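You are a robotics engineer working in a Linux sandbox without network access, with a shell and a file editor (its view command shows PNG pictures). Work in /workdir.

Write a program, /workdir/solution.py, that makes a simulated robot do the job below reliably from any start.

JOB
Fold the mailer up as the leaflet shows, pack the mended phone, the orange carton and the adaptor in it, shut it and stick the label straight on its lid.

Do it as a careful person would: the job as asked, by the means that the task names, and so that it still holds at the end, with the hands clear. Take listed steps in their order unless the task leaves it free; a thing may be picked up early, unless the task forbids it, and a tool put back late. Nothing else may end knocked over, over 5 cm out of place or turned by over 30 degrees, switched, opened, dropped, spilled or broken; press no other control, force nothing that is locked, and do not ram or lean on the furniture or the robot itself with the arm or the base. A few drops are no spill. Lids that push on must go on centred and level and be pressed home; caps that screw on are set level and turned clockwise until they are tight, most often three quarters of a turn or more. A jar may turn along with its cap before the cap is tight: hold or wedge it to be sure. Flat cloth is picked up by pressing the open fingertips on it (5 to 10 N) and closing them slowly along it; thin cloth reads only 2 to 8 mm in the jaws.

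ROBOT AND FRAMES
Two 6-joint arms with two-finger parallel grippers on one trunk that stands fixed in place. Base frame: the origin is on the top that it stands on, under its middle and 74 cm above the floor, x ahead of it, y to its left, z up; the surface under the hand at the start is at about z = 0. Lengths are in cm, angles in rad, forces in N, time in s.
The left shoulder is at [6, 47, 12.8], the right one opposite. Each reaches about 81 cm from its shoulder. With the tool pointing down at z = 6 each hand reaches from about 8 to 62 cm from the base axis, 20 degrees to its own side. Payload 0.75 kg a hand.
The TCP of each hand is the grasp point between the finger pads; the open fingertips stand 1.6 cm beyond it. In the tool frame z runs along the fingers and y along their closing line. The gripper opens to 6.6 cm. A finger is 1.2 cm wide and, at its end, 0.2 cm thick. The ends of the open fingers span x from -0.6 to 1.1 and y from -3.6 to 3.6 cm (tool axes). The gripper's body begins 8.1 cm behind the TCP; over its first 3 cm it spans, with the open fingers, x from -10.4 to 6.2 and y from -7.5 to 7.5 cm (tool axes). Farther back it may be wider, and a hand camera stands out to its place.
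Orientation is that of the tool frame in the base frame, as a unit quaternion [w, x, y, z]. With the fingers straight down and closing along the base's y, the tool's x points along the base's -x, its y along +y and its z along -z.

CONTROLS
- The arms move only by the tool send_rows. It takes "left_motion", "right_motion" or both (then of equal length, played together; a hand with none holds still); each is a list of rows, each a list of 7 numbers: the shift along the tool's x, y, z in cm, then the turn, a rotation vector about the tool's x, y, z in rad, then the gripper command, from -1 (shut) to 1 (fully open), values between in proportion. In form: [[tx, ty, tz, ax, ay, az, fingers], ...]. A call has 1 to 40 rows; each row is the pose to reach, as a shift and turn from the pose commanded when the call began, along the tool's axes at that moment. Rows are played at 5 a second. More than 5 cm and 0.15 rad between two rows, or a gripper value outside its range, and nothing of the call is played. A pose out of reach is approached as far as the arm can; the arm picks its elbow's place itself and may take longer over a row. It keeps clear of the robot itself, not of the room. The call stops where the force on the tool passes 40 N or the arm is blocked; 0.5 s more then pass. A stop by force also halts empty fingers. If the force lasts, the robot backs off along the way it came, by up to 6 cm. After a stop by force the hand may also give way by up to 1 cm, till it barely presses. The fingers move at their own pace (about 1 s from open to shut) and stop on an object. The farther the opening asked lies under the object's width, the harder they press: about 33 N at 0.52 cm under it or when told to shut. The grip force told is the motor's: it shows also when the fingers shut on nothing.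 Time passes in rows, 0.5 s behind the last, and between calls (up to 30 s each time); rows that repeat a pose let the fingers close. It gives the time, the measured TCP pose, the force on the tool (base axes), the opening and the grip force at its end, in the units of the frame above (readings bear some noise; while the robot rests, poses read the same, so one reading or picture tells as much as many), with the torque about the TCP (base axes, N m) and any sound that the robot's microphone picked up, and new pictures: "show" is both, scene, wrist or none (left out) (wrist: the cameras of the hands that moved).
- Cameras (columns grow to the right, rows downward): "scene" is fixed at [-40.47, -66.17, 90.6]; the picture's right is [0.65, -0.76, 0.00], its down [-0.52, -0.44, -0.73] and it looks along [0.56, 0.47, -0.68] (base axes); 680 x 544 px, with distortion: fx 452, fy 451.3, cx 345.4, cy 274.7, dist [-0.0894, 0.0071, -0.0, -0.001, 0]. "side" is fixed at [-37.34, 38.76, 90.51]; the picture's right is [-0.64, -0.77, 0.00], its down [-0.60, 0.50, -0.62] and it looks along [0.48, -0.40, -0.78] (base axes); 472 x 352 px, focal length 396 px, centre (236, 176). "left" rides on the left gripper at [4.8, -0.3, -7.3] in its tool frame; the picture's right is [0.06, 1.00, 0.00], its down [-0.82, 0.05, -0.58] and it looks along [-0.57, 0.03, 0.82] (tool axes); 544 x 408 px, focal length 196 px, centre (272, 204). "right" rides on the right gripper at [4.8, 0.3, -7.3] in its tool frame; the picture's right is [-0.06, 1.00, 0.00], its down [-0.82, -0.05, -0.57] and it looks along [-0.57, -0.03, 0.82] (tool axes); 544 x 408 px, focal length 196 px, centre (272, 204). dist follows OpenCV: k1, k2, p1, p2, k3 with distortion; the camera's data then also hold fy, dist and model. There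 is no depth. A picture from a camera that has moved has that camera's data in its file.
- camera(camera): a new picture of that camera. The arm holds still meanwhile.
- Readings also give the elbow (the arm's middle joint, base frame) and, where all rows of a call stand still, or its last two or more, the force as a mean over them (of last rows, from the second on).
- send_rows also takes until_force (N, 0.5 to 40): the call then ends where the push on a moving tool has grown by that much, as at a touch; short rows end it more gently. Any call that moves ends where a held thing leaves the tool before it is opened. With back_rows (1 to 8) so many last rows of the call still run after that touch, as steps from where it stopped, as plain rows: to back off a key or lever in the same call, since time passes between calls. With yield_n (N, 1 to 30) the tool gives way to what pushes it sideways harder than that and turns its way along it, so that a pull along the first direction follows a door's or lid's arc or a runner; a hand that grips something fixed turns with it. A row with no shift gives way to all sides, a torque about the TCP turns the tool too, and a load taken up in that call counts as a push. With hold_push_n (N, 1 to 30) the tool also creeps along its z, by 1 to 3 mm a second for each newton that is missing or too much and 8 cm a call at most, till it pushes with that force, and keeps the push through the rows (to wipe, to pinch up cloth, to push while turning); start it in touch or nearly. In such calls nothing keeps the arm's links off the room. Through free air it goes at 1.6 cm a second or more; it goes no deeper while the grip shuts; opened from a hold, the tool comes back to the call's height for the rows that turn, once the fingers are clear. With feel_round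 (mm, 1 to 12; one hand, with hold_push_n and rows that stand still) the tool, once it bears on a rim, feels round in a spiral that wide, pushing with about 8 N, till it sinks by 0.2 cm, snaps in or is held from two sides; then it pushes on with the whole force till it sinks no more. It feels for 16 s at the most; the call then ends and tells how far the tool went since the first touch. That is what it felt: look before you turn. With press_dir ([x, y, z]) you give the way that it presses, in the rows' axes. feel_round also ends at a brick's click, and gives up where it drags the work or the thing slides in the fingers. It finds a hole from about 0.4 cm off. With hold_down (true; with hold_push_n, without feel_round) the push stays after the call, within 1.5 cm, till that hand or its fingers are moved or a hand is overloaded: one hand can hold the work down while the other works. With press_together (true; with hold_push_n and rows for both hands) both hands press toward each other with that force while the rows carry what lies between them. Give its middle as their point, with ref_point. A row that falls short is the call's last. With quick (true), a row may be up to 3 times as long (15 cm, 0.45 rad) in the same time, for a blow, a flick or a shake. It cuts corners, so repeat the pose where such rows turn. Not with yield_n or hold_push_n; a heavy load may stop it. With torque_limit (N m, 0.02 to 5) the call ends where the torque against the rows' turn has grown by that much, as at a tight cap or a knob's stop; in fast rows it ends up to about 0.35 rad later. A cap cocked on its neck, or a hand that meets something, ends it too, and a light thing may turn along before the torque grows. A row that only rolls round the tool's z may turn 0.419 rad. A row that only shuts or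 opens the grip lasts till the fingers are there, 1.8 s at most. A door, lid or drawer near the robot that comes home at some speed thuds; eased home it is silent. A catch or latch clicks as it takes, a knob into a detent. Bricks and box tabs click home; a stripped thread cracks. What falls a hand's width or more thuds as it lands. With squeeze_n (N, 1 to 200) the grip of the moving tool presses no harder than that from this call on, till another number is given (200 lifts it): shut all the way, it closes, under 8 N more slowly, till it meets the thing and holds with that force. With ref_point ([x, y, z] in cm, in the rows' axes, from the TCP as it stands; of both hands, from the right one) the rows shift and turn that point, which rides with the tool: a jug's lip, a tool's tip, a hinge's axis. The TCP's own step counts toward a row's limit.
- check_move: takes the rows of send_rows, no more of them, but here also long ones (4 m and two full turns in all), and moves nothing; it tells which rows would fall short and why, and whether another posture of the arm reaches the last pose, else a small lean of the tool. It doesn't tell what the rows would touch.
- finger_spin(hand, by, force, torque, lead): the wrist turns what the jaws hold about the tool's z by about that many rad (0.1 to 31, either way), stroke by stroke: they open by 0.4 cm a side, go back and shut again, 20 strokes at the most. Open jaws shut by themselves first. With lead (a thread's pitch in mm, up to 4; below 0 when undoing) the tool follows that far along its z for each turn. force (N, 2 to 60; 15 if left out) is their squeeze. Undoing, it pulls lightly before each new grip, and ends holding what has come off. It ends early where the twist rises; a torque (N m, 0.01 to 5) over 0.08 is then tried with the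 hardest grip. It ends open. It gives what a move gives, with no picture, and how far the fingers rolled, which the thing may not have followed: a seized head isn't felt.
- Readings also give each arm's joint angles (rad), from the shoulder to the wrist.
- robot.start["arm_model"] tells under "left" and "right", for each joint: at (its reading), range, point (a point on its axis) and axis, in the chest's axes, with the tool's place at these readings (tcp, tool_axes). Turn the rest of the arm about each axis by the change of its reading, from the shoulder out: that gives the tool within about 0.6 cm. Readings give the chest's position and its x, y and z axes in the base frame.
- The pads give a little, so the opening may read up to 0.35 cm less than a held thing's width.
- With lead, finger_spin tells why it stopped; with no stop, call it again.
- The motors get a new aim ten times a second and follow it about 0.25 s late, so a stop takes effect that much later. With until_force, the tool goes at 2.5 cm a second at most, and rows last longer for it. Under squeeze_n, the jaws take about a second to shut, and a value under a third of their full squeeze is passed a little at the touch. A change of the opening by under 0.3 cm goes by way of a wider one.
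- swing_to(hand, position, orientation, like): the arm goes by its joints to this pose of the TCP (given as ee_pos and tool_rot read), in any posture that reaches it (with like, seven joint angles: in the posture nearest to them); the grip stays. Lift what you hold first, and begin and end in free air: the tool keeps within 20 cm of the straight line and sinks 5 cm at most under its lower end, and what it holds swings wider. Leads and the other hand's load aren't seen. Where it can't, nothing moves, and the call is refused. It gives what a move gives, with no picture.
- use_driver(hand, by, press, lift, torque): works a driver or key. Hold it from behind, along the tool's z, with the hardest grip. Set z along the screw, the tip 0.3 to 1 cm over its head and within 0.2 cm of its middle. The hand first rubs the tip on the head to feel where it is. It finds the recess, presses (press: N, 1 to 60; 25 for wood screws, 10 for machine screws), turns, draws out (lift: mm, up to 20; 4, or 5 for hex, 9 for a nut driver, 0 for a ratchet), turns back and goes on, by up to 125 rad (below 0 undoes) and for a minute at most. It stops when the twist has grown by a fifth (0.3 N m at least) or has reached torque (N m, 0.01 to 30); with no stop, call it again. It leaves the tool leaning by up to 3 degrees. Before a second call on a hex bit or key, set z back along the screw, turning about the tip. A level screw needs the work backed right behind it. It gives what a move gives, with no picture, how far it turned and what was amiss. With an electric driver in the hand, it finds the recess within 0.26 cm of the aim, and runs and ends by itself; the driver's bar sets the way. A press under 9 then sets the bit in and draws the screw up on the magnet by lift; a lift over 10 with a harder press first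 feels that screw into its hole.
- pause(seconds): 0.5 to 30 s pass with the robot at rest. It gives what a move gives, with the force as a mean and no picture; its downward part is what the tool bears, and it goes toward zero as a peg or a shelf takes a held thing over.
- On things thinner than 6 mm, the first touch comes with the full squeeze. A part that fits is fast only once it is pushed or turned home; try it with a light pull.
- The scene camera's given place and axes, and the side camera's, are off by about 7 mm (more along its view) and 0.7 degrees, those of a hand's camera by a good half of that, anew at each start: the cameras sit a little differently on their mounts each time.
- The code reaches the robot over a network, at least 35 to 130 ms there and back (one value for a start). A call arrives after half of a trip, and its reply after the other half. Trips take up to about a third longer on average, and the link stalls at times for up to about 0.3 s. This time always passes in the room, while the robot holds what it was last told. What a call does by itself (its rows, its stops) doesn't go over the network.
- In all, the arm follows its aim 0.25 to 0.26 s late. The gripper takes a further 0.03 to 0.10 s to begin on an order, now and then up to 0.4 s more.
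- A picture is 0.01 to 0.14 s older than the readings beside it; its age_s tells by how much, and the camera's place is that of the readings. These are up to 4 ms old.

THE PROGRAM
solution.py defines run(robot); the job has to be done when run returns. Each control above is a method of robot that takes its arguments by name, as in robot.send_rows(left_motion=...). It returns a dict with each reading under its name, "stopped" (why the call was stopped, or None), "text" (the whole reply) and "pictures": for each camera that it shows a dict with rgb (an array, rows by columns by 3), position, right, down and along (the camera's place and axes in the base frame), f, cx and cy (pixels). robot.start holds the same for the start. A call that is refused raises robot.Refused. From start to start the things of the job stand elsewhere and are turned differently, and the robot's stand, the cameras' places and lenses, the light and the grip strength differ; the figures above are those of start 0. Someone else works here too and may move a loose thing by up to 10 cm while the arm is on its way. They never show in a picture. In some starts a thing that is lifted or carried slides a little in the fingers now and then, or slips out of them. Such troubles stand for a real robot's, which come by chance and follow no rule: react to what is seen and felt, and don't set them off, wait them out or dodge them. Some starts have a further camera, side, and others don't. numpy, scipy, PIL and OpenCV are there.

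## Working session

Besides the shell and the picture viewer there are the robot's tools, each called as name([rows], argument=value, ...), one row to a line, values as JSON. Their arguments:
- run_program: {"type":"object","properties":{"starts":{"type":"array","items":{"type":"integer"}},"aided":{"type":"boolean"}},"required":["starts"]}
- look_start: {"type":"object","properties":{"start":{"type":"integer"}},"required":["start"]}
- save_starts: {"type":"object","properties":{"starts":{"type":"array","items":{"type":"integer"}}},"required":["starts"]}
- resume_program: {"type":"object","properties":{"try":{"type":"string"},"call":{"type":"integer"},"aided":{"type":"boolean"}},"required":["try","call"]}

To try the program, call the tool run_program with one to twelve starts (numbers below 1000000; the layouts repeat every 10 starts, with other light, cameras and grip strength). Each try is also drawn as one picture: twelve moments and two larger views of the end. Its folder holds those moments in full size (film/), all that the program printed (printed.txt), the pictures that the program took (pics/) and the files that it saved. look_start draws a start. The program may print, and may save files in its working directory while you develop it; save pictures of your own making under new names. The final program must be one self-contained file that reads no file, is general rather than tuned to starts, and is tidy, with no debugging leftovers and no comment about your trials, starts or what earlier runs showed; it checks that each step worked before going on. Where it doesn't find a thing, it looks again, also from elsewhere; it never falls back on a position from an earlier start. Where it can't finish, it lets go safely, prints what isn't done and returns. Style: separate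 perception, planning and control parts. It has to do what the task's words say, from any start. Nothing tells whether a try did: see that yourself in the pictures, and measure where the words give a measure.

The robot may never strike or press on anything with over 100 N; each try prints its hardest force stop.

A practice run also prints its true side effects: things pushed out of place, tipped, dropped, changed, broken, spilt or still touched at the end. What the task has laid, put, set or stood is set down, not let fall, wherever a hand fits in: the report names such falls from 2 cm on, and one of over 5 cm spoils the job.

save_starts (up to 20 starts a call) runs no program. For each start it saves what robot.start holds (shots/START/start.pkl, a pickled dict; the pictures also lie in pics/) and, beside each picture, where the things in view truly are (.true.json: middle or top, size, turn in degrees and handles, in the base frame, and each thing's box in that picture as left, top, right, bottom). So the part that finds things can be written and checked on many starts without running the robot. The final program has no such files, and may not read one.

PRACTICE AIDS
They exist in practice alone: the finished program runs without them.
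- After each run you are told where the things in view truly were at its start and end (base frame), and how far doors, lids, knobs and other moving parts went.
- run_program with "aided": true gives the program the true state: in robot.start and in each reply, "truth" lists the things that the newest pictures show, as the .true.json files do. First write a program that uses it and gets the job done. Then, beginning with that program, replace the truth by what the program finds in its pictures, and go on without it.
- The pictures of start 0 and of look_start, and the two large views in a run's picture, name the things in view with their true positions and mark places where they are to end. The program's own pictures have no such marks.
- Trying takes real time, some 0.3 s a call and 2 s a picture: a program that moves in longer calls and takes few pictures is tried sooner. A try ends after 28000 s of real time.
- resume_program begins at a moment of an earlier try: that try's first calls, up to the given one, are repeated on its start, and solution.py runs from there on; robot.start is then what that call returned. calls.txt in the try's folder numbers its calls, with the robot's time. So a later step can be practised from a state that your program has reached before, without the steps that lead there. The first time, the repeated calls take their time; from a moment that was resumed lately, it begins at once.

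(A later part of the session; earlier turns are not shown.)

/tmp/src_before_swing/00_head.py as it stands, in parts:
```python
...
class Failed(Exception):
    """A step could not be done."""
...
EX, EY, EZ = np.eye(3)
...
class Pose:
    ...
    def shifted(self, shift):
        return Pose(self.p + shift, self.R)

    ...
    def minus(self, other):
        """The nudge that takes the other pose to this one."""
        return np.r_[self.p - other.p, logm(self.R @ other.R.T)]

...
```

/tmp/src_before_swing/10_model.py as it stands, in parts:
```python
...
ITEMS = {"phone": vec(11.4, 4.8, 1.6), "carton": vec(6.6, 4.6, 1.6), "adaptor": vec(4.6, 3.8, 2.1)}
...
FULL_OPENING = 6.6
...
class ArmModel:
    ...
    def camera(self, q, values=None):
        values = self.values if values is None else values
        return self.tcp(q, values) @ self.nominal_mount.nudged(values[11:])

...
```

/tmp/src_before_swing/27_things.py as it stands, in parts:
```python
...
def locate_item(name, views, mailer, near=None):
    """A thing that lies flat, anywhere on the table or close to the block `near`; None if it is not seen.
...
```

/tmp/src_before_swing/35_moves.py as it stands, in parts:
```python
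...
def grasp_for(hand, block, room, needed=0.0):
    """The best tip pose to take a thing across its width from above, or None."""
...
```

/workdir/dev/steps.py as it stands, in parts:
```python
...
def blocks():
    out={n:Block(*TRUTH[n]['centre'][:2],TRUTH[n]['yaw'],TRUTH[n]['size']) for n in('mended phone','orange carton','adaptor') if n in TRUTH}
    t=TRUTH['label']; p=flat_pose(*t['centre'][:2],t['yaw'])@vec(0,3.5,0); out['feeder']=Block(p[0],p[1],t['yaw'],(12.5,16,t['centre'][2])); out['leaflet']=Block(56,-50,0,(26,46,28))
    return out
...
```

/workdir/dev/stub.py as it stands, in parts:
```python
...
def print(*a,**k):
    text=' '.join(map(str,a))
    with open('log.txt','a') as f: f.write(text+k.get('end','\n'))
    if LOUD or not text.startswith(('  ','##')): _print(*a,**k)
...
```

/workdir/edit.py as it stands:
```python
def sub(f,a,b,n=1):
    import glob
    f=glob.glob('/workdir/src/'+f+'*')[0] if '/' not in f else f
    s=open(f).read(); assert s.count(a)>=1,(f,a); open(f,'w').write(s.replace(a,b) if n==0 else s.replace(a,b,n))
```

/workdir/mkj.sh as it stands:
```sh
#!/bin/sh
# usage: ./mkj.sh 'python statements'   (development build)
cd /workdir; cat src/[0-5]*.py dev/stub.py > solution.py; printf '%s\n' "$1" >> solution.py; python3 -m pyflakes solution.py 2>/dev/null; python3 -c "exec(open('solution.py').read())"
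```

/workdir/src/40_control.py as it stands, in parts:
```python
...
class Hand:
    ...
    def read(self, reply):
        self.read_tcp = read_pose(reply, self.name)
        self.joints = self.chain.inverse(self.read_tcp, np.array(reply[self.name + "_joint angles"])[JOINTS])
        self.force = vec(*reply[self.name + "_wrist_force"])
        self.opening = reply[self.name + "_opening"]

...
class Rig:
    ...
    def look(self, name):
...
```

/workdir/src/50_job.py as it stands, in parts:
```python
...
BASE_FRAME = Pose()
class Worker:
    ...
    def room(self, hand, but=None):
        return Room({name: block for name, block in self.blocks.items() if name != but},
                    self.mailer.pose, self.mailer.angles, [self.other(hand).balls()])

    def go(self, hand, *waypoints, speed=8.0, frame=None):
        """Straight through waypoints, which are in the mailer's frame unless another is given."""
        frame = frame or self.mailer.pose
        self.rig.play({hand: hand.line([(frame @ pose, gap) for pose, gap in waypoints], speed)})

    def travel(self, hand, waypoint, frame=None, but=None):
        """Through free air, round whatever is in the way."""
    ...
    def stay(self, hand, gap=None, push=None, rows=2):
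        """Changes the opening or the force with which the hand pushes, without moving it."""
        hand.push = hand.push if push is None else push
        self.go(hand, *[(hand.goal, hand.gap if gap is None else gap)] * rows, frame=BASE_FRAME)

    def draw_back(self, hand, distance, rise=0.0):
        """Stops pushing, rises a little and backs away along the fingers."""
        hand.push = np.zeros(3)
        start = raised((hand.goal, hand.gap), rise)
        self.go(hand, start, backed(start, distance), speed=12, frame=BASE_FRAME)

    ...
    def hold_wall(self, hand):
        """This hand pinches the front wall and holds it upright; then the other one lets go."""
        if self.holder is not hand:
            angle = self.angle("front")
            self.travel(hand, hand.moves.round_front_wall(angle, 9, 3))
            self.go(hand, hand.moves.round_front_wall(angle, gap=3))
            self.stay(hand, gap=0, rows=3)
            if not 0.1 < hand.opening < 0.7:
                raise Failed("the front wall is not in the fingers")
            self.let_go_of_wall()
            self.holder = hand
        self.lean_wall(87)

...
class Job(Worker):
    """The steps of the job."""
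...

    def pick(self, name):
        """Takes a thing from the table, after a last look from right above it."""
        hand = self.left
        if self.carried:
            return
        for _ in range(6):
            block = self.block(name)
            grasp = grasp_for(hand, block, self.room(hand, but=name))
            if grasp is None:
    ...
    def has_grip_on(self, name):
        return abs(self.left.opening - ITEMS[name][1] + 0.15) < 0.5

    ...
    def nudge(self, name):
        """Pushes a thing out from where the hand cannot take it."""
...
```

View /workdir/pics/a.png

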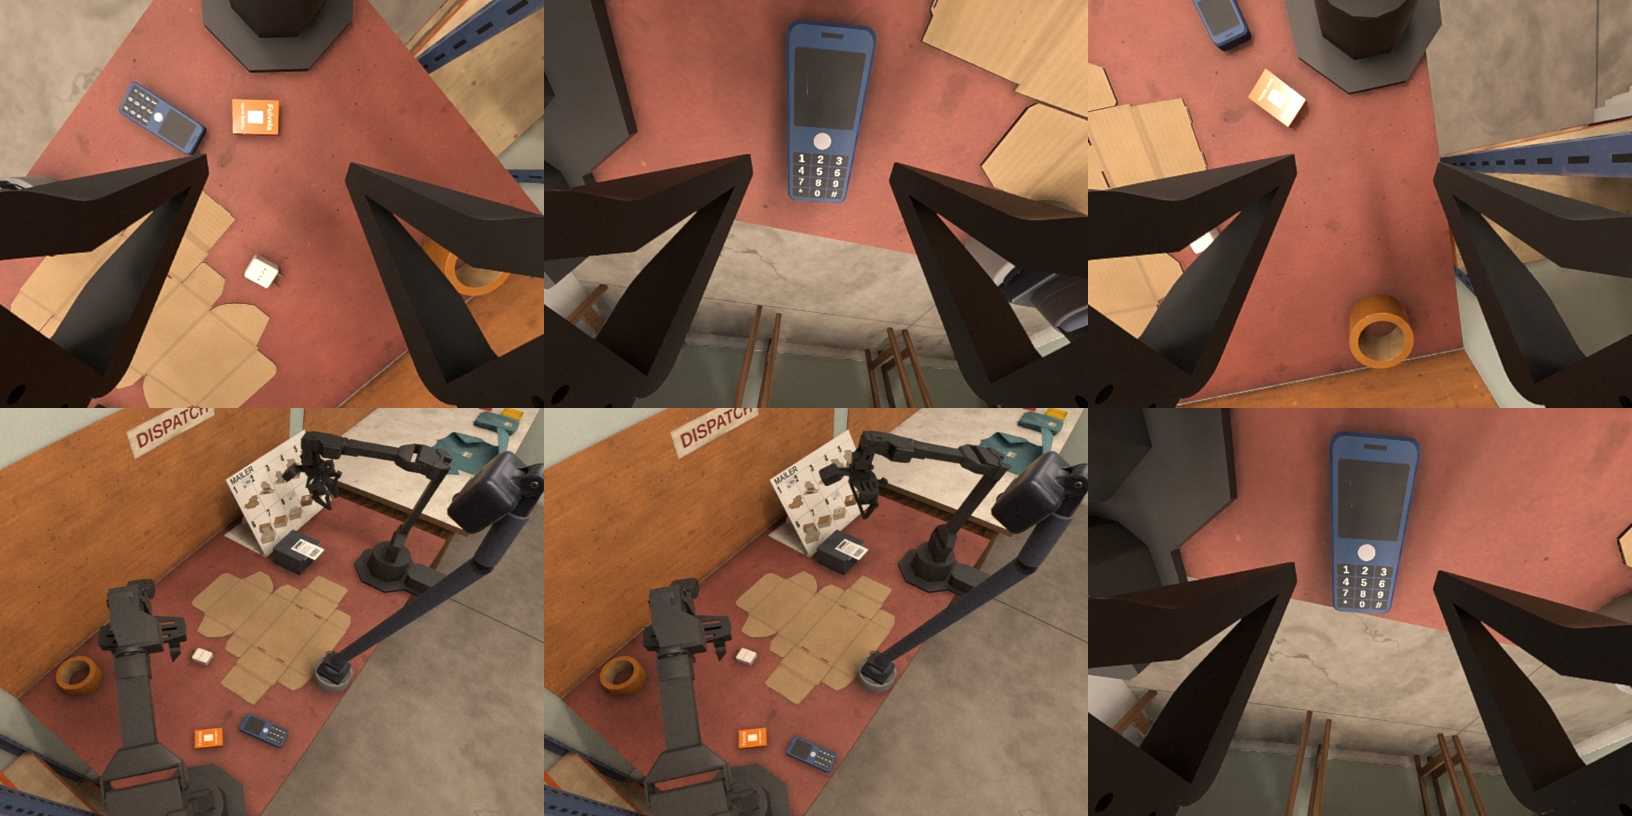

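```bash
cd /workdir; sed -n 260,372p src/35_moves.py; cat src/27_things.py
```

```text
                       right.on_base_from_front(15), right.round_front_wall(87, 9, 3)]
             + [right.round_back_ear(90, angle, 3) for angle in (0, -50, -102)]}
    second_side = {"left": [left.round_front_wall(87, 9, 3)] + [left.round_tuck(-5, angle) for angle in (0, 116)],
                   "right": side_keys(right)}
    for hand, moves in (("left", left), ("right", right)):
        second_side[hand] += [moves.behind_wing(angle) for angle in (-25, 75, 176)]
    packing = {"left": [(left.packing(name, stage), 6) for name in ITEMS for stage in (0, -1)]
               + [backed(left.astride_lid(*LID_DOWN[0]), 4), left.astride_lid(*LID_DOWN[1]), left.dabbing(3)],
               "right": [right.with_label(-2, LID_TOP + 8, 42), right.with_label(-8, LID_TOP + 2, 42, 2)]}
    return {"walls": (flat_pose(24, -4, 0), {}, walls),
            "second side": (flat_pose(23, 5, 0), LEFT_ROLLED, second_side),
            "packing": (flat_pose(28, 2, 0), TRAY, packing)}


def swept_balls(place, angles, keys):
    """The room that the mailer and the grippers take up in a phase."""
    edges = place @ folded_edges(angles)
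    return np.vstack([np.c_[edges, np.full(len(edges), 0.3)]]
                     + [hand_balls(place @ pose, gap) for waypoints in keys.values() for pose, gap in waypoints])


def choose_place(hands, phase, room):
    """The place nearest to a phase's usual one at which everything has room and is within reach."""
    usual, angles, keys = phase
    balls = swept_balls(Pose(), angles, keys)
    steps = sorted(product(range(-6, 5), range(-8, 13), range(-20, 21, 5)), key=lambda d: d[0] ** 2 + d[1] ** 2 / 2 + d[2] ** 2 / 2)
    for from_things, from_robot in ((1.2, 2.6), (0.8, 2), (0.4, 1.2), (0.4, 0.4)):
        for x, y, yaw in steps:
            place = flat_pose(*usual.p[:2] + (x, y), usual.yaw + yaw)
            gaps = room.gaps(np.c_[place @ balls[:, :3], balls[:, 3]])
            if gaps["robot"] > from_robot and min(gaps[name] for name in room.blocks) > from_things and all(
                    within_reach(hands[name], place @ pose, gap, room) for name in keys for pose, gap in keys[name]):
                return place
    raise Failed("there is no room to work on the mailer")


def clearest(waypoints, frame):
    """The first of these waypoints that is well clear of the robot's own body, or else the clearest."""
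    return max(waypoints, key=lambda waypoint: min(Room({}).gaps(hand_balls(frame @ waypoint[0], waypoint[1]))["robot"], 2.5))


def within_reach(hand, tip, gap, room):
    joints = posture(hand.model, tip)
    return (joints is not None and joint_margin(hand.model.chain, joints) > 0.1
            and room.clearance(arm_balls(hand.model, joints, gap), but=["table"]) > 0.3)


def slide_route(start, goal, angles, room):
    """Poses by which the mailer slides over the table past what stands on it."""
    edges = folded_edges(angles)
    balls = np.c_[edges, np.full(len(edges), 0.3)]

    def poses(*corners):
        legs = [(a, b.minus(a)) for a, b in zip(corners, corners[1:])]
        return [a.nudged(d * share) for a, d in legs
                for share in np.linspace(0, 1, int(np.linalg.norm(d * [1, 1, 1, 30, 30, 30])) + 2)[1:]]

    def cost(route):
        gaps = [room.gaps(np.c_[pose @ edges, balls[:, 3]]) for pose in route]
        crowding = [max(1.5 - gap[name], 0) ** 2 * (0.2 if name in KEEP_OUT else 1) for gap in gaps for name in room.blocks]
        return len(route) + 10 * sum(crowding)

    ways = product(*[(a, (a + b) / 2, b) for a, b in zip((*start.p[:2], start.yaw), (*goal.p[:2], goal.yaw))])
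    return min((poses(start, flat_pose(*way), goal) for way in ways), key=cost)


def free_spot(hand, name, taken, room):
    """A place to set a thing aside: clear of the balls `taken`, and easy to pick from again."""
    size, shoulder = ITEMS[name], hand.model.chain.points[0]
    for x, y in sorted(product(range(4, 46, 2), range(20, 58, 2)), key=lambda p: (p[0] - 30) ** 2 + (p[1] - 34) ** 2):
        block = Block.standing(x, y, heading(vec(x, y, 0) - shoulder), size)
        if ((block.distances(taken[:, :3]) - taken[:, 3]).min() > 2.5 and room.clearance(block.balls(), but=["table"]) > 3
                and grasp_for(hand, block, room, 1.5)):
            return block
    raise Failed(f"there is no free spot for the {name}")


def grasp_for(hand, block, room, needed=0.0):
    """The best tip pose to take a thing across its width from above, or None."""
    options = []
    for sign in (1, -1):
        tip = Pose((*block.pose.p[:2], block.pose.p[2] - block.size[2] / 2 + GRASP_HEIGHT), tool_axes(-EZ, sign * block.pose.R[:, 0]))
        joints = posture(hand.model, tip)
        if joints is not None and posture(hand.model, tip.shifted(6 * EZ)) is not None:
            clearance = room_for_hand(hand, joints, FULL_OPENING, room)
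            if clearance > needed:
                options.append((min(clearance, 2) + joint_margin(hand.model.chain, joints) - abs(joints[5]) / 4, tip))
    return max(options, key=lambda option: option[0])[1] if options else None


def room_for_hand(hand, joints, gap, room):
    """How clear a hand that points down is of all but the table. The robot keeps it well away from its shoulder."""
    balls = arm_balls(hand.model, joints, gap)
    body = np.delete(balls, CAMERA_BALLS, axis=0)
    return min(room.clearance(balls, but=["table", "robot"]), room.gaps(body)["robot"] - 1.8)


def push_for(hand, block, room):
    """The best start and shift of the shut fingers to push a thing to where it can be taken, or None."""
    out, options = unit((block.pose.p - hand.chain.points[0]) * [1, 1, 0]), []
    for distance, axis, sign, lean in product((5, 8, 11, 14), (0, 1), (1, -1), (10, 25)):
        way = sign * block.pose.R[:, axis]
        start = Pose((*(block.pose.p - way * (block.size[axis] / 2 + 2.1))[:2], 0.5), turn(np.cross(EZ, out), lean) @ tool_axes(-EZ, -out))
        shift, moved = (distance + 1.6) * way, [Block(block.pose.shifted(k * way), block.size) for k in range(2, distance + 1)]
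        postures = [posture(hand.model, start.shifted(d)) for d in (9 * EZ, 0 * EZ, shift)]
        if all(joints is not None for joints in postures) and grasp_for(hand, moved[-1], room, 0.7):
            clearance = min([room_for_hand(hand, joints, 0, room) for joints in postures]
                            + [room.clearance(each.balls(), but=["table"]) for each in moved])
            if clearance > -1.2:
                options.append((min(clearance, 1) - distance / 10, start, shift))
    return max(options, key=lambda option: option[0])[1:] if options else None


# ---- the things to pack, and the label ----

ON_A_PLANE = (2, 2, 0.01, 0.001, 0.001, 0.3)


def rectangle(back, front, half_width):
    return np.array([(back, -half_width, 0), (front, -half_width, 0), (front, half_width, 0), (back, half_width, 0)], float)


def rim_of(corners, sides=(0, 1, 2, 3), count=14):
    """Points on a rectangle's sides, short of its corners, and the sides' outsides."""
    ends = [(corners[k], corners[(k + 1) % 4]) for k in sides]
    points = [a + (b - a) * share for a, b in ends for share in np.linspace(0.13, 0.87, count)]
    return np.array(points), np.repeat([np.cross(unit(b - a), EZ) for a, b in ends], count, axis=0)


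def match_pattern(views, images, centre, half, inside, around, yaws, allowed=None):
    """Where, in the level square round `centre`, the images are high on one rectangle and low in a larger one round it.

    Gives its pose, and the contrast summed over the views.
    """
    scale, size = 3, int(np.linalg.norm(around, axis=1).max()) + 1
    half += size
    evidence = np.float32(sum(sample(image, top_view(view, centre, half, scale, centre[2]), 0) for view, image in zip(views, images)))
    ticks = np.arange(len(evidence) - 2 * size * scale) / scale - half + size
    mask = allowed and np.uint8(allowed(centre[0] + ticks[None, :], centre[1] + ticks[:, None]))
    best = None
    for yaw in yaws:
        inner, outer = (np.float32(cv2.fillPoly(np.zeros((2 * size * scale + 1,) * 2, np.uint8), [
            ((flat_pose(size, size, yaw) @ corners)[:, :2] * scale * 16).round().astype(np.int32)], 1, shift=4)) for corners in (inside, around))
        ring = outer * (1 - inner)
        scores = cv2.matchTemplate(evidence, inner / inner.sum() - ring / ring.sum(), cv2.TM_CCORR)
        _, score, _, place = cv2.minMaxLoc(scores, mask)
        if best is None or score > best[1]:
            best = flat_pose(*centre[:2] + ticks[list(place)], yaw, centre[2]), score
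    return best


def fit_outline(views, images, frame, rim, height, spreads, reaches=(1.3, 0.9, 0.6, 0.5)):
    """Moves a frame until the outline of a block in it lies where the images fall from high to low.

    The rim is that of the block's top. Also gives the share of the outline that was found.
    """
    points, outward = rim
    x, steps = np.zeros(6), np.linspace(-1.2, 1.2, 49)
    for reach in reaches:
        matches, numbers = [], []
        for view, image in zip(views, images):
            camera = (frame @ Pose().nudged(x)).inv() @ view.pose
            edge = points - height * np.outer(((camera.p - points) * outward).sum(1) > 0, EZ)
            pixels, normal = view.normals(edge, np.cross(EZ, outward), outward, camera)
            width = max(reach * view.focal[0] / max(view.depth(edge, camera).mean(), 4), 2.5)
            inner, outer = (sample(image, pixels[:, None] + normal[:, None] * (width * steps[:, None] + k)) for k in (-1.2, 1.2))
            step, strength = best_step(np.nan_to_num(inner - outer), steps)
            good = (strength > 0.3) & (view.depth(edge, camera) > 2)
            matches.append((view, edge[good], (pixels + normal * width * step[:, None])[good], normal[good] / width))
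            numbers.append(np.flatnonzero(good))

        def residuals(d):
            return np.concatenate([((view.project(frame @ Pose().nudged(d) @ edge) - found) * across).sum(1)
                                   for view, edge, found, across in matches])

        x, _, r = robust_fit(residuals, x, 0.3, np.diag(vec(*spreads) ** -2.0))
    return frame @ Pose().nudged(x), len(set(np.concatenate(numbers)[np.abs(r) < 0.55])) / len(points)


def colour_of(name, view, mailer):
    """Near 1 where a picture has this thing's colour.

    The phone is grey inside a blue frame. In a glare the orange carton is paler than card.
    """
    if name == "phone":
        blue = np.float32(ramp(view.yellow, -0.28, -0.4) * (view.red > 20))
        return np.maximum(ramp(view.yellow, -0.06, -0.2), ramp(view.yellow, 0.02, -0.06) * view.not_red) * cv2.dilate(blue, np.ones((55, 55) if view.name in HANDS else (9, 9)))
    if name == "carton":
        orange = ramp(view.yellow, 0.24, 0.36) * ramp(view.over_table(view.green, -0.55), 0.22, 0.12) * ramp(view.bright, -0.5, -0.3)
        pale = np.maximum(ramp(view.yellow, -0.14, -0.06), 0.7 * view.white) * ramp(view.bright, -0.18, 0)
        apart = 1 - cv2.dilate(covered(view, mailer.edges()), np.ones((15, 15) if view.name in HANDS else (7, 7)))
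        return np.maximum(orange, 0.8 * pale * apart) * view.not_red
    return view.white


def among_the_things(x, y):
    return (x > -3) & (x < 54) & (y > -30) & (y < 58) & ((x < 47.5) | (y < 27)) & ((x < 36) | (y > -22))


def locate_item(name, views, mailer, near=None):
    """A thing that lies flat, anywhere on the table or close to the block `near`; None if it is not seen.

    All pictures may suggest a place, but the hand's pictures have to bear it out.
    """
    size, close = ITEMS[name], [view for view in views if view.name in HANDS]
    top, colours = rectangle(-size[0] / 2, size[0] / 2, size[1] / 2), {view: colour_of(name, view, mailer) for view in views}
    centre, half = (near.pose.p + size[2] / 2 * EZ, 12) if near else (vec(25, 14, size[2]), 44)
    solid = [np.maximum(colours[view], view.not_red * ~view.card) for view in close]
    for group in (views, close):
        guess, contrast = match_pattern(group, [colours[view] for view in group], centre, half, top, top + 1.5 * np.sign(top),
                                        range(0, 180, 6), among_the_things)
        pose, found = max((fit_outline(close, solid, guess @ flat_pose(0, 0, yaw), rim_of(top), size[2], ON_A_PLANE)
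                           for yaw in ((0, 30, -30, 90) if name == "adaptor" else (0,))), key=lambda fit: fit[1])
        DEBUG.append((contrast, found))
        if contrast > 0.5 and found > 0.65:
            return Block(pose.shifted(-size[2] / 2 * EZ), size)
    return None


def lies_in_box(name, view, mailer):
    """Whether a picture from above the open box shows this thing on its floor."""
    size = ITEMS[name]
    top = rectangle(-size[0] / 2, size[0] / 2, size[1] / 2)
    colour = view.grey if name == "adaptor" else colour_of(name, view, mailer)
    _, contrast = match_pattern([view], [colour], mailer.pose @ vec(0, 0, CARD + size[2]), 10,
                                top, top + 1.5 * np.sign(top), range(0, 180, 10), mailer.is_under)
    DEBUG.append((contrast,))
    return contrast > 0.33


def locate_label(views, near=None):
    """The label's pose on its feeder, with x away from the end that overhangs; None if it is not seen.

    The overhanging end may be bent, so only the rest counts.
    """
    views = [view for view in views if view.name in HANDS]
    images, rest = [view.white for view in views], rectangle(-1.2, LABEL[0] / 2, LABEL[1] / 2)
    on_dark = [view.white - 0.5 * (1 - view.white) * view.not_red * ~view.card for view in views]
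    centre, half, yaws = (near.p, 4, near.yaw + np.arange(-20, 21, 4)) if near else (vec(25, -38, FEEDER[2]), 22, range(-80, 81, 5))
    guess, contrast = match_pattern(views, on_dark, centre, half, rest, rectangle(-1.2, 9, FEEDER[1] / 2 - 0.5), yaws)
    pose, found = fit_outline(views, images, guess, rim_of(rest, (0, 1, 2)), 0, ON_A_PLANE)
    DEBUG.append((contrast, found))
    return pose if contrast > 0.9 and found > 0.75 else None


def locate_held_label(views, tip):
    """How far the label stands out of the fingers, and its shift and turn between them; None if it is not there."""
    images, flat = [view.white for view in views], tip @ Pose(R=np.column_stack([EZ, EX, EY]))
    fits = [(*fit_outline(views, images, flat @ Pose(R=turn(EY, -LABEL_DROOP)), rim_of(rectangle(0.5, free, LABEL[1] / 2), (0, 1, 2)),
                          0, (1.5, 1.5, 0.2, 0.06, 0.1, 0.2), (1.2, 0.7, 0.4, 0.25)), free) for free in (5.5, 7, 8.5)]
    pose, found, free = max(fits, key=lambda fit: fit[1] + 0.02 * fit[2])
    held = flat.inv() @ pose
    DEBUG.append((found, held.p, np.degrees(logm(held.R))))
    return (free + held.p[0], Pose((held.p[1], 0, 0), turn(EY, held.yaw))) if found > 0.7 else None


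def locate_stuck_label(views, lid):
    """The label's pose in the frame `lid`, which is where it should lie; None if it does not lie flat there."""
    images, whole = [view.white for view in views], rectangle(-LABEL[0] / 2, LABEL[0] / 2, LABEL[1] / 2)
    guess, _ = match_pattern(views, images, lid.p, 5, whole, whole + 1.5 * np.sign(whole), lid.yaw + np.arange(-40, 41, 5))
    pose, found = fit_outline(views, images, guess, rim_of(whole), 0, (2, 2, 0.3, 0.02, 0.02, 0.3))
    DEBUG.append((found,))
    return lid.inv() @ pose if found > 0.7 else None


DEBUG = []
```

```bash
cd /workdir; cat > solution.py <<'EOF'
def run(robot):
    r=robot.camera(camera='left'); print([ (t['name'],t['centre']) for t in r['truth'] if 'phone' in t['name']], robot.start.get('left_ee_pos'))
EOF
```

```text
(no output)
```

resume_program(try="124_start204", call=43, aided=true)

```text
start 204: the program ran to its end; ended at 60 s after 1 calls; force stops 0; side effects: none; picture: runs/125_start204/film.png
truly, at the start (base frame, cm): mailer middle [17.5, -6.2, 0.2], turned -90.0 degrees; mended phone middle [5.6, 23.2, 0.8], turned -80.0 degrees; mailer inside top [17.9, -6.2, 0.3], turned -90.0 degrees; orange carton middle [15.2, 32.7, 0.8], turned -48.0 degrees; adaptor middle [33.2, 15.6, 1.1], turned -78.0 degrees; label middle [29.4, -33.5, 7.5], turned -90.0 degrees; mailer lid middle [36.8, -6.2, 0.2], turned to -0.0 degrees (shut 90.0, open 0.0); mailer right lid wing middle [36.8, -18.0, 0.2], turned to 0.0 degrees (shut 90.0, open 0.0); mailer back wall middle [27.3, -6.2, 0.2], turned to -0.0 degrees (shut 90.0, open 0.0); mailer right back ear middle [27.1, -18.9, 0.2], turned to 0.0 degrees (shut 90.0, open 0.0); mailer tuck flap middle [46.0, -6.2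, 0.2], turned to -0.0 degrees (shut 90.0, open 0.0); mailer left lid wing middle [36.8, 5.7, 0.2], turned to 0.0 degrees (shut 90.0, open 0.0); mailer left back ear middle [27.1, 6.6, 0.2], turned to 0.0 degrees (shut 90.0, open 0.0); brown tape roll middle [54.5, 40.0, 2.4], turned -90.0 degrees; mailer left inner wall middle [17.6, 15.5, 0.2], turned to 0.0 degrees (shut 90.0, open 0.0); mailer right outer wall middle [17.5, -20.1, 0.2], turned to 0.0 degrees (shut 90.0, open 0.0)
truly, at the end (base frame, cm): mailer middle [17.5, -6.2, 0.2], turned -90.0 degrees; mended phone middle [1.3, 27.7, 0.8], turned -79.0 degrees; mailer inside top [17.9, -6.2, 0.3], turned -90.0 degrees; orange carton middle [15.2, 32.7, 0.8], turned -48.0 degrees; adaptor middle [33.2, 15.6, 1.1], turned -78.0 degrees; label middle [29.4, -33.5, 7.5], turned -90.0 degrees; mailer left inner wall middle [17.6, 15.5, 0.2], turned to 0.0 degrees (shut 90.0, open 0.0); mailer left front ear middle [8.0, 6.6, 0.2], turned to -0.0 degrees (shut 90.0, open 0.0); mailer left wall top middle [17.6, 11.6, 0.2], turned to 0.0 degrees (shut 90.0, open 0.0); mailer left outer wall middle [17.6, 7.7, 0.2], turned to 0.0 degrees (shut 90.0, open 0.0); label feeder middle [33.2, -33.4, 3.8], turned -90.0 degrees; mailer left back ear middle [27.1, 6.6, 0.2], turned to 0.0 degrees (shut 90.0, open 0.0); leaflet middle [51.1, -49.6, 13.3], turned -92.0 degrees; mailer right inner wall middle [17.5, -27.8, 0.2], turned to 0.0 degrees (shut 90.0, open 0.0); mailer front wall middle [7.9, -6.1, 0.2], turned to 0.0 degrees (shut 90.0, open 0.0); mailer right wall top middle [17.5, -23.9, 0.2], turned to 0.0 degrees (shut 90.0, open 0.0)
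truly, parts that move: mailer lid turns from 90 (shut) to 0 (open) degrees: -0 at the start, -0 to -0 on the way, -0 at the end; mailer right lid wing turns from 90 (shut) to 0 (open) degrees: 0 at the start, 0 to 0 on the way, 0 at the end; mailer back wall turns from 90 (shut) to 0 (open) degrees: -0 at the start, -0 to -0 on the way, -0 at the end; mailer right back ear turns from 90 (shut) to 0 (open) degrees: 0 at the start, 0 to 0 on the way, 0 at the end; mailer tuck flap turns from 90 (shut) to 0 (open) degrees: -0 at the start, -0 to -0 on the way, -0 at the end; mailer left lid wing turns from 90 (shut) to 0 (open) degrees: 0 at the start, 0 to 0 on the way, 0 at the end; mailer left back ear turns from 90 (shut) to 0 (open) degrees: 0 at the start, 0 to 0 on the way, 0 at the end; mailer left inner wall turns from 90 (shut) to 0 (open) degrees: 0 at the start, 0 to 0 on the way, 0 at the end
[('mended phone', [1.3, 27.7, 0.8])] [5.17, 23.33, 5.69]
```

```bash
cd /workdir; cat > /tmp/e3.py <<'EOF'
STOP=1
_s=Job.survey
def survey(self):
    _s(self); hand=self.left
    global LOUD; LOUD=True
    for name in ITEMS:
        block=self.block(name); grasp=grasp_for(hand,block,self.room(hand,but=name))
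        if grasp is None: continue
        self.travel(hand,(grasp.shifted(6*EZ),FULL_OPENING),BASE_FRAME)
        seen=locate_item(name,[self.rig.look(hand.name)],self.mailer,block) or block
        grasp=grasp_for(hand,seen,self.room(hand,but=name))
        self.go(hand,(grasp.shifted(2.6*EZ),FULL_OPENING),frame=BASE_FRAME)
        locate_item(name,[self.rig.look(hand.name)],self.mailer,seen)
        self.go(hand,(grasp.shifted(6*EZ),FULL_OPENING),frame=BASE_FRAME)
Job.survey=survey
EOF
./mkj.sh "$(cat /tmp/e3.py)"
```

```text
(no output)
```

run_program(starts=[127,129,145,146], aided=true)

```text
start 127: the program ran to its end; ended at 75 s after 55 calls; force stops 0; side effects: none; picture: runs/126_start127/film.png
truly, at the start (base frame, cm): mailer middle [16.4, -10.8, 0.2], turned -92.0 degrees; mended phone middle [5.5, 20.3, 0.8], turned -87.0 degrees; mailer inside top [16.8, -10.8, 0.3], turned -92.0 degrees; orange carton middle [19.4, 35.7, 0.8], turned -118.0 degrees; adaptor middle [18.6, 23.0, 1.1], turned -79.0 degrees; label middle [24.1, -40.2, 9.0], turned -82.0 degrees; mailer lid middle [35.6, -11.3, 0.2], turned to 0.0 degrees (shut 90.0, open 0.0); mailer back wall middle [26.1, -11.1, 0.2], turned to 0.0 degrees (shut 90.0, open 0.0); mailer right lid wing middle [35.3, -23.2, 0.2], turned to 0.0 degrees (shut 90.0, open 0.0); mailer tuck flap middle [44.8, -11.6, 0.2], turned to 0.0 degrees (shut 90.0, open 0.0); mailer left lid wing middle [36.0, 0.5, 0.2], turned to 0.0 degrees (shut 90.0, open 0.0); mailer right back ear middle [25.6, -23.8, 0.2], turned to 0.0 degrees (shut 90.0, open 0.0); mailer left back ear middle [26.3, 1.7, 0.2], turned to 0.0 degrees (shut 90.0, open 0.0); mailer left inner wall middle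 [17.0, 10.8, 0.2], turned to 0.0 degrees (shut 90.0, open 0.0); mailer left wall top middle [16.9, 7.0, 0.2], turned to 0.0 degrees (shut 90.0, open 0.0); mailer left outer wall middle [16.7, 3.1, 0.2], turned to 0.0 degrees (shut 90.0, open 0.0)
truly, at the end (base frame, cm): mailer middle [16.4, -10.8, 0.2], turned -92.0 degrees; mended phone middle [5.5, 20.3, 0.8], turned -87.0 degrees; mailer inside top [16.8, -10.8, 0.3], turned -92.0 degrees; orange carton middle [19.4, 35.7, 0.8], turned -118.0 degrees; adaptor middle [18.6, 23.0, 1.1], turned -79.0 degrees; label middle [24.1, -40.2, 9.0], turned -82.0 degrees; mailer left inner wall middle [17.0, 10.8, 0.2], turned to 0.0 degrees (shut 90.0, open 0.0); mailer left wall top middle [16.9, 7.0, 0.2], turned to 0.0 degrees (shut 90.0, open 0.0); mailer left outer wall middle [16.7, 3.1, 0.2], turned to 0.0 degrees (shut 90.0, open 0.0); label feeder middle [27.4, -39.9, 3.8], turned -82.0 degrees; mailer right back ear middle [25.6, -23.8, 0.2], turned to 0.0 degrees (shut 90.0, open 0.0); mailer left back ear middle [26.3, 1.7, 0.2], turned to 0.0 degrees (shut 90.0, open 0.0); mailer right wall top middle [15.9, -28.6, 0.2], turned to 0.0 degrees (shut 90.0, open 0.0); mailer right outer wall middle [16.0, -24.7, 0.2], turned to 0.0 degrees (shut 90.0, open 0.0); mailer right inner wall middle [15.8, -32.4, 0.2], turned to 0.0 degrees (shut 90.0, open 0.0); mailer left front ear middle [7.2, 2.2, 0.2], turned to 0.0 degrees (shut 90.0, open 0.0)
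truly, parts that move: mailer lid turns from 90 (shut) to 0 (open) degrees: 0 at the start, 0 to 0 on the way, 0 at the end; mailer back wall turns from 90 (shut) to 0 (open) degrees: 0 at the start, 0 to 0 on the way, 0 at the end; mailer right lid wing turns from 90 (shut) to 0 (open) degrees: 0 at the start, 0 to 0 on the way, 0 at the end; mailer tuck flap turns from 90 (shut) to 0 (open) degrees: 0 at the start, 0 to 0 on the way, 0 at the end; mailer left lid wing turns from 90 (shut) to 0 (open) degrees: 0 at the start, 0 to 0 on the way, 0 at the end; mailer right back ear turns from 90 (shut) to 0 (open) degrees: 0 at the start, 0 to 0 on the way, 0 at the end; mailer left back ear turns from 90 (shut) to 0 (open) degrees: 0 at the start, 0 to 0 on the way, 0 at the end; mailer left inner wall turns from 90 (shut) to 0 (open) degrees: 0 at the start, 0 to 0 on the way, 0 at the end
   phone (array([ 5.4, 20.5,  0.8]), 2) ERR [-0.08  0.21] -1 [0.89 1.  ]
   phone (array([ 5.5, 20.5,  0.8]), 3) ERR [-0.01  0.2 ] -0 [0.87 1.  ]
   carton (array([19.4, 35.8,  0.8]), 152) ERR [0.01 0.07] 0 [0.76 1.  ]
   carton (array([19.4, 35.8,  0.8]), 152) ERR [0.01 0.08] 0 [0.79 1.  ]
   adaptor (array([17.6, 22.9,  1. ]), 11) ERR [-0.98 -0.13] 0 [0.86 0.98]
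   adaptor (array([17.7, 22.9,  1. ]), 11) ERR [-0.95 -0.09] -0 [0.88 1.  ]
END call 55
mended phone [-11.5  30.7   0.8] -85 0 [0.0, 1.6]; orange carton [ 1.9 46.5  0.8] 64 0 [0.0, 1.6]; adaptor [ 1.5 33.8  1.1] -77 0 [0.0, 2.1]; label [  9.  -29.2   9. ] -80 0 [7.3, 10.6];

start 129: the program ran to its end; ended at 73 s after 53 calls; force stops 0; side effects: none; picture: runs/126_start129/film.png
truly, at the start (base frame, cm): mailer middle [24.7, -4.0, 0.2], turned -118.0 degrees; mended phone middle [6.5, 25.7, 0.8], turned -79.0 degrees; mailer inside top [25.0, -4.2, 0.3], turned -118.0 degrees; orange carton middle [30.3, 26.9, 0.8], turned -83.0 degrees; adaptor middle [19.7, 19.6, 1.1], turned -99.0 degrees; label middle [26.3, -40.2, 7.5], turned -63.0 degrees; mailer back wall middle [33.3, -8.5, 0.2], turned to -0.0 degrees (shut 90.0, open 0.0); mailer left inner wall middle [34.8, 15.1, 0.2], turned to 0.0 degrees (shut 90.0, open 0.0); mailer lid middle [41.7, -13.0, 0.2], turned to -0.0 degrees (shut 90.0, open 0.0); mailer left back ear middle [39.1, 2.8, 0.2], turned to 0.0 degrees (shut 90.0, open 0.0); mailer left wall top middle [33.0, 11.8, 0.2], turned to 0.0 degrees (shut 90.0, open 0.0); mailer left lid wing middle [47.3, -2.5, 0.2], turned to 0.0 degrees (shut 90.0, open 0.0); mailer left outer wall middle [31.2, 8.3, 0.2], turned to 0.0 degrees (shut 90.0, open 0.0); mailer right back ear middle [27.2, -19.7, 0.2], turned to 0.0 degrees (shut 90.0, open 0.0); mailer right lid wing middle [36.2, -23.5, 0.2], turned to 0.0 degrees (shut 90.0, open 0.0); mailer left front ear middle [22.2, 11.8, 0.2], turned to -0.0 degrees (shut 90.0, open 0.0)
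truly, at the end (base frame, cm): mailer middle [24.7, -4.0, 0.2], turned -118.0 degrees; mended phone middle [6.5, 25.7, 0.8], turned -79.0 degrees; mailer inside top [25.0, -4.2, 0.3], turned -118.0 degrees; orange carton middle [30.3, 26.9, 0.8], turned -83.0 degrees; adaptor middle [19.7, 19.6, 1.1], turned -99.0 degrees; label middle [26.3, -40.2, 7.5], turned -63.0 degrees; mailer left front ear middle [22.2, 11.8, 0.2], turned to -0.0 degrees (shut 90.0, open 0.0); mailer left wall top middle [33.0, 11.8, 0.2], turned to 0.0 degrees (shut 90.0, open 0.0); mailer left inner wall middle [34.8, 15.1, 0.2], turned to 0.0 degrees (shut 90.0, open 0.0); mailer left outer wall middle [31.2, 8.3, 0.2], turned to 0.0 degrees (shut 90.0, open 0.0); mailer front wall middle [16.1, 0.6, 0.2], turned to 0.0 degrees (shut 90.0, open 0.0); label feeder middle [29.7, -38.5, 3.8], turned -63.0 degrees; mailer right inner wall middle [14.6, -23.1, 0.2], turned to 0.0 degrees (shut 90.0, open 0.0); mailer right back ear middle [27.2, -19.7, 0.2], turned to 0.0 degrees (shut 90.0, open 0.0); mailer right wall top middle [16.4, -19.7, 0.2], turned to 0.0 degrees (shut 90.0, open 0.0); mailer right outer wall middle [18.2, -16.2, 0.2], turned to 0.0 degrees (shut 90.0, open 0.0)
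truly, parts that move: mailer back wall turns from 90 (shut) to 0 (open) degrees: -0 at the start, -0 to -0 on the way, -0 at the end; mailer left inner wall turns from 90 (shut) to 0 (open) degrees: 0 at the start, 0 to 0 on the way, 0 at the end; mailer lid turns from 90 (shut) to 0 (open) degrees: -0 at the start, -0 to -0 on the way, -0 at the end; mailer left back ear turns from 90 (shut) to 0 (open) degrees: 0 at the start, 0 to 0 on the way, 0 at the end; mailer left wall top turns from 90 (shut) to 0 (open) degrees: 0 at the start, 0 to 0 on the way, 0 at the end; mailer left lid wing turns from 90 (shut) to 0 (open) degrees: 0 at the start, 0 to 0 on the way, 0 at the end; mailer left outer wall turns from 90 (shut) to 0 (open) degrees: 0 at the start, 0 to 0 on the way, 0 at the end; mailer right back ear turns from 90 (shut) to 0 (open) degrees: 0 at the start, 0 to 0 on the way, 0 at the end
   phone (array([ 6.4, 25.7,  0.8]), 11) ERR [-0.09  0.04] -0 [0.84 1.  ]
   phone (array([ 6.4, 25.7,  0.8]), 11) ERR [-0.1  -0.03] -0 [0.79 1.  ]
   carton (array([30.2, 26.8,  0.8]), 7) ERR [-0.05 -0.1 ] 0 [0.65 1.  ]
   carton (array([30.3, 26.8,  0.8]), 7) ERR [-0.04 -0.1 ] -0 [0.71 1.  ]
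   adaptor (array([18.8, 19.6,  1. ]), 171) ERR [-0.94  0.  ] 0 [0.89 0.96]
   adaptor (array([18.7, 19.6,  1. ]), 171) ERR [-0.96 -0.01] -0 [0.87 1.  ]
END call 53
mended phone [-29.9  17.7   0.8] -51 0 [0.0, 1.6]; orange carton [-9.4 30.   0.8] -55 0 [0.0, 1.6]; adaptor [-15.4  18.6   1.1] -71 0 [0.0, 2.1]; label [ 18.6 -31.    7.5] -35 0 [7.4, 7.6];

start 145: the program ran to its end; ended at 74 s after 55 calls; force stops 0; side effects: none; picture: runs/126_start145/film.png
truly, at the start (base frame, cm): mailer middle [16.9, -6.4, 0.2], turned -104.0 degrees; mended phone middle [6.3, 23.5, 0.8], turned -69.0 degrees; mailer inside top [17.2, -6.5, 0.3], turned -104.0 degrees; orange carton middle [23.7, 32.3, 0.8], turned -108.0 degrees; adaptor middle [29.1, 22.3, 1.1], turned -113.0 degrees; label middle [26.9, -36.3, 7.5], turned -99.0 degrees; mailer lid middle [35.5, -11.1, 0.2], turned to -0.0 degrees (shut 90.0, open 0.0); mailer left lid wing middle [38.4, 0.5, 0.2], turned to 0.0 degrees (shut 90.0, open 0.0); mailer back wall middle [26.3, -8.8, 0.2], turned to -0.0 degrees (shut 90.0, open 0.0); mailer left back ear middle [29.2, 3.6, 0.2], turned to 0.0 degrees (shut 90.0, open 0.0); mailer tuck flap middle [44.4, -13.3, 0.2], turned to -0.0 degrees (shut 90.0, open 0.0); mailer left inner wall middle [22.0, 14.5, 0.2], turned to 0.0 degrees (shut 90.0, open 0.0); mailer right lid wing middle [32.7, -22.6, 0.2], turned to 0.0 degrees (shut 90.0, open 0.0); mailer right back ear middle [23.1, -21.1, 0.2], turned to 0.0 degrees (shut 90.0, open 0.0); mailer left wall top middle [21.1, 10.8, 0.2], turned to 0.0 degrees (shut 90.0, open 0.0); mailer left outer wall middle [20.2, 7.0, 0.2], turned to 0.0 degrees (shut 90.0, open 0.0)
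truly, at the end (base frame, cm): mailer middle [16.9, -6.4, 0.2], turned -104.0 degrees; mended phone middle [6.3, 23.5, 0.8], turned -69.0 degrees; mailer inside top [17.2, -6.5, 0.3], turned -104.0 degrees; orange carton middle [23.7, 32.3, 0.8], turned -108.0 degrees; adaptor middle [29.1, 22.3, 1.1], turned -113.0 degrees; label middle [26.9, -36.3, 7.5], turned -99.0 degrees; mailer left inner wall middle [22.0, 14.5, 0.2], turned to 0.0 degrees (shut 90.0, open 0.0); mailer left wall top middle [21.1, 10.8, 0.2], turned to 0.0 degrees (shut 90.0, open 0.0); mailer left outer wall middle [20.2, 7.0, 0.2], turned to 0.0 degrees (shut 90.0, open 0.0); mailer left back ear middle [29.2, 3.6, 0.2], turned to 0.0 degrees (shut 90.0, open 0.0); label feeder middle [30.7, -36.9, 3.8], turned -99.0 degrees; mailer left front ear middle [10.6, 8.2, 0.2], turned to -0.0 degrees (shut 90.0, open 0.0); mailer left lid wing middle [38.4, 0.5, 0.2], turned to 0.0 degrees (shut 90.0, open 0.0); leaflet middle [50.6, -46.7, 13.3], turned -93.0 degrees; mailer right lid wing middle [32.7, -22.6, 0.2], turned to 0.0 degrees (shut 90.0, open 0.0); mailer right inner wall middle [11.7, -27.4, 0.2], turned to 0.0 degrees (shut 90.0, open 0.0)
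truly, parts that move: mailer lid turns from 90 (shut) to 0 (open) degrees: -0 at the start, -0 to -0 on the way, -0 at the end; mailer left lid wing turns from 90 (shut) to 0 (open) degrees: 0 at the start, 0 to 0 on the way, 0 at the end; mailer back wall turns from 90 (shut) to 0 (open) degrees: -0 at the start, -0 to -0 on the way, -0 at the end; mailer left back ear turns from 90 (shut) to 0 (open) degrees: 0 at the start, 0 to 0 on the way, 0 at the end; mailer tuck flap turns from 90 (shut) to 0 (open) degrees: -0 at the start, -0 to -0 on the way, -0 at the end; mailer left inner wall turns from 90 (shut) to 0 (open) degrees: 0 at the start, 0 to 0 on the way, 0 at the end; mailer right lid wing turns from 90 (shut) to 0 (open) degrees: 0 at the start, 0 to 0 on the way, 0 at the end; mailer right back ear turns from 90 (shut) to 0 (open) degrees: 0 at the start, 0 to 0 on the way, 0 at the end
   phone (array([ 5.9, 23.3,  0.8]), 22) ERR [-0.36 -0.15] 1 [0.85 1.  ]
   phone (array([ 5.9, 23.3,  0.8]), 22) ERR [-0.36 -0.17] 1 [0.8 1. ]
   carton (array([23.2, 32.4,  0.8]), 163) ERR [-0.45  0.06] 1 [0.79 1.  ]
   carton (array([23.3, 32.4,  0.8]), 163) ERR [-0.41  0.07] 1 [0.8 1. ]
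   adaptor (array([28. , 22.8,  1. ]), 157) ERR [-1.13  0.5 ] 0 [0.83 0.96]
   adaptor (array([28. , 22.8,  1. ]), 158) ERR [-1.12  0.45] 1 [0.82 0.96]
END call 55
mended phone [-17.1  26.8   0.8] -56 0 [0.0, 1.6]; orange carton [-2.1 39.3  0.8] 85 0 [0.0, 1.6]; adaptor [ 5.4 30.7  1.1] 80 0 [0.0, 2.1]; label [ 16.4 -26.9   7.5] -86 0 [7.4, 7.6];

start 146: the program ran to its end; ended at 68 s after 48 calls; force stops 0; side effects: none; picture: runs/126_start146/film.png
truly, at the start (base frame, cm): mailer middle [20.8, -0.5, 0.2], turned -53.0 degrees; mended phone middle [2.7, 24.6, 0.8], turned -94.0 degrees; mailer inside top [21.1, -0.3, 0.3], turned -53.0 degrees; orange carton middle [20.5, 35.6, 0.8], turned -48.0 degrees; adaptor middle [17.8, 23.4, 1.1], turned -104.0 degrees; label middle [27.7, -48.2, 7.5], turned -124.0 degrees; mailer right back ear middle [36.1, -5.0, 0.2], turned to 0.0 degrees (shut 90.0, open 0.0); mailer right outer wall middle [29.1, -11.7, 0.2], turned to 0.0 degrees (shut 90.0, open 0.0); mailer back wall middle [28.6, 5.3, 0.2], turned to -0.0 degrees (shut 90.0, open 0.0); mailer right wall top middle [31.4, -14.8, 0.2], turned to 0.0 degrees (shut 90.0, open 0.0); mailer right front ear middle [20.7, -16.5, 0.2], turned to -0.0 degrees (shut 90.0, open 0.0); mailer right inner wall middle [33.7, -17.9, 0.2], turned to 0.0 degrees (shut 90.0, open 0.0); mailer front wall middle [13.0, -6.3, 0.2], turned to 0.0 degrees (shut 90.0, open 0.0); mailer right lid wing middle [43.3, 1.5, 0.2], turned to 0.0 degrees (shut 90.0, open 0.0); mailer lid middle [36.2, 11.0, 0.2], turned to -0.0 degrees (shut 90.0, open 0.0); mailer left lid wing middle [29.2, 20.5, 0.2], turned to 0.0 degrees (shut 90.0, open 0.0)
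truly, at the end (base frame, cm): mailer middle [20.8, -0.5, 0.2], turned -53.0 degrees; mended phone middle [2.7, 24.6, 0.8], turned -94.0 degrees; mailer inside top [21.1, -0.3, 0.3], turned -53.0 degrees; orange carton middle [20.5, 35.6, 0.8], turned -48.0 degrees; adaptor middle [17.8, 23.4, 1.1], turned -104.0 degrees; label middle [27.7, -48.2, 7.5], turned -124.0 degrees; mailer left back ear middle [20.8, 15.4, 0.2], turned to 0.0 degrees (shut 90.0, open 0.0); mailer left inner wall middle [7.9, 16.8, 0.2], turned to 0.0 degrees (shut 90.0, open 0.0); mailer left wall top middle [10.2, 13.7, 0.2], turned to 0.0 degrees (shut 90.0, open 0.0); mailer left lid wing middle [29.2, 20.5, 0.2], turned to 0.0 degrees (shut 90.0, open 0.0); mailer left outer wall middle [12.5, 10.6, 0.2], turned to 0.0 degrees (shut 90.0, open 0.0); mailer back wall middle [28.6, 5.3, 0.2], turned to -0.0 degrees (shut 90.0, open 0.0); mailer lid middle [36.2, 11.0, 0.2], turned to -0.0 degrees (shut 90.0, open 0.0); mailer left front ear middle [5.5, 4.0, 0.2], turned to -0.0 degrees (shut 90.0, open 0.0); mailer right front ear middle [20.7, -16.5, 0.2], turned to -0.0 degrees (shut 90.0, open 0.0); mailer right inner wall middle [33.7, -17.9, 0.2], turned to 0.0 degrees (shut 90.0, open 0.0)
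truly, parts that move: mailer right back ear turns from 90 (shut) to 0 (open) degrees: 0 at the start, 0 to 0 on the way, 0 at the end; mailer right outer wall turns from 90 (shut) to 0 (open) degrees: 0 at the start, 0 to 0 on the way, 0 at the end; mailer back wall turns from 90 (shut) to 0 (open) degrees: -0 at the start, -0 to -0 on the way, -0 at the end; mailer right wall top turns from 90 (shut) to 0 (open) degrees: 0 at the start, 0 to 0 on the way, 0 at the end; mailer right front ear turns from 90 (shut) to 0 (open) degrees: -0 at the start, -0 to -0 on the way, -0 at the end; mailer right inner wall turns from 90 (shut) to 0 (open) degrees: 0 at the start, 0 to 0 on the way, 0 at the end; mailer front wall turns from 90 (shut) to 0 (open) degrees: 0 at the start, 0 to 0 on the way, 0 at the end; mailer right lid wing turns from 90 (shut) to 0 (open) degrees: 0 at the start, 0 to 0 on the way, 0 at the end
   phone (array([ 3.2, 24.7,  0.8]), 176) ERR [0.48 0.1 ] -0 [0.76 1.  ]
   phone (array([ 3.2, 24.7,  0.8]), 175) ERR [0.49 0.12] -1 [0.74 0.98]
   adaptor (array([17.4, 23.8,  1.1]), 170) ERR [-0.41  0.37] 4 [0.88 0.96]
   adaptor (array([17.4, 23.7,  1.1]), 165) ERR [-0.37  0.31] -1 [0.86 0.98]
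END call 48
mended phone [-0.  31.1  0.8] 50 0 [0.0, 1.6]; orange carton [20.8 29.3  0.8] -84 0 [0.0, 1.6]; adaptor [11.4 21.1  1.1] 40 0 [0.0, 2.1]; label [-23.2 -42.4   7.5] 20 0 [7.4, 7.6];
```

```bash
cd /workdir; python3 - <<'EOF'
exec(open('/workdir/edit.py').read())
s=open('/workdir/src/50_job.py').read()
i=s.index('    def pick(self'); j=s.index('        self.stay(hand, gap=0, rows=3)\n        if not self.has_grip_on(name)')
s=s[:i]+'''    def come_over(self, name):
        """Comes down over a thing by stages, with a look at each. Gives the grasp, or None if it has to start afresh."""
        hand = self.left
        grasp = grasp_for(hand, self.block(name), self.room(hand, but=name))
        if grasp is None:
            self.nudge(name)
            return None
        self.travel(hand, (grasp.shifted(6 * EZ), FULL_OPENING), BASE_FRAME)
        for height in (6, 2.6):
            self.go(hand, (grasp.shifted(height * EZ), FULL_OPENING), frame=BASE_FRAME)
            seen = locate_item(name, [self.rig.look(hand.name)], self.mailer, self.blocks.pop(name))
            if seen:
                self.blocks[name] = seen
            grasp = seen and grasp_for(hand, seen, self.room(hand, but=name))
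            if not grasp or np.linalg.norm(grasp.minus(hand.goal)[[0, 1, 5]] * (1, 1, 5)) > 1.5:
                self.draw_back(hand, 6 - height)
                return None
        return grasp

    def pick(self, name):
        hand = self.left
        if self.carried:
            return
        grasp = next(filter(None, (self.come_over(name) for _ in range(6))), None)
        if grasp is None:
            raise Failed(f"the hand finds no way to take the {name}")
        self.go(hand, *[(grasp.shifted(height * EZ), FULL_OPENING) for height in (2.6, 0)], speed=3.5, frame=BASE_FRAME)
'''+s[j:]
open('/workdir/src/50_job.py','w').write(s)
EOF
for d in runs/10[5-9]_* runs/11[0-8]_*; do [ -f $d/log.txt ] && grep -hE "^[a-z].*: .*\.$" $d/log.txt | sed -E 's/row [0-9]+/row N/; s/at [0-9]+ N/at N/' | cut -c1-130; done | sort | uniq -c | sort -rn | head -40
```

```text
      8 pack the carton: a move ended early: out of reach.
      7 lift the front edge: not yet as it should be.
      7 fold the back wall: a move ended early: out of reach.
      6 pack the carton: the carton is not in the fingers, which closed to 0.0 cm.
      4 turn the right front ear in: not yet as it should be.
      3 stick the label on: not yet as it should be.
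      3 roll the right side over: not yet as it should be.
      3 roll the left side over: a move ended early: stopped in row N (left hand): the force on the tool passed its limit at N (the readin
      3 pack the adaptor: the left hand has no way to [27.   1.8  9.5].
      3 bring the mailer to its place for the walls: a move ended early: stopped in row N (left hand): the held thing left the tool; the c
      2 roll the right side over: a move ended early: stopped in row N (right hand): the force on the tool passed its limit at N (the read
      2 roll the left side over: not yet as it should be.
      2 bring the mailer to its place for the walls: the left hand has no way to [43.7  1.9  5. ].
      2 bring the mailer to its place for the walls: the adaptor is not in the fingers, which closed to 0.0 cm.
      1 prop the back wall: the right hand cannot reach [34.  -8.8  3.9].
      1 pack the phone: a move ended early: stopped in row N (left hand): the held thing left the tool; the commanded pose is now the meas
      1 pack the carton: a move ended early: stopped in row N (left hand): the force on the tool passed its limit at N (the readings are f
      1 pack the adaptor: not yet as it should be.
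      1 fold the back wall: a move ended early: stopped in row N (right hand): the force on the tool passed its limit at N (the readings a
      1 crease the front wall: a move ended early: out of reach.
      1 bring the mailer to its place for the walls: the left hand has no way to [43.8  1.9  5. ].
```

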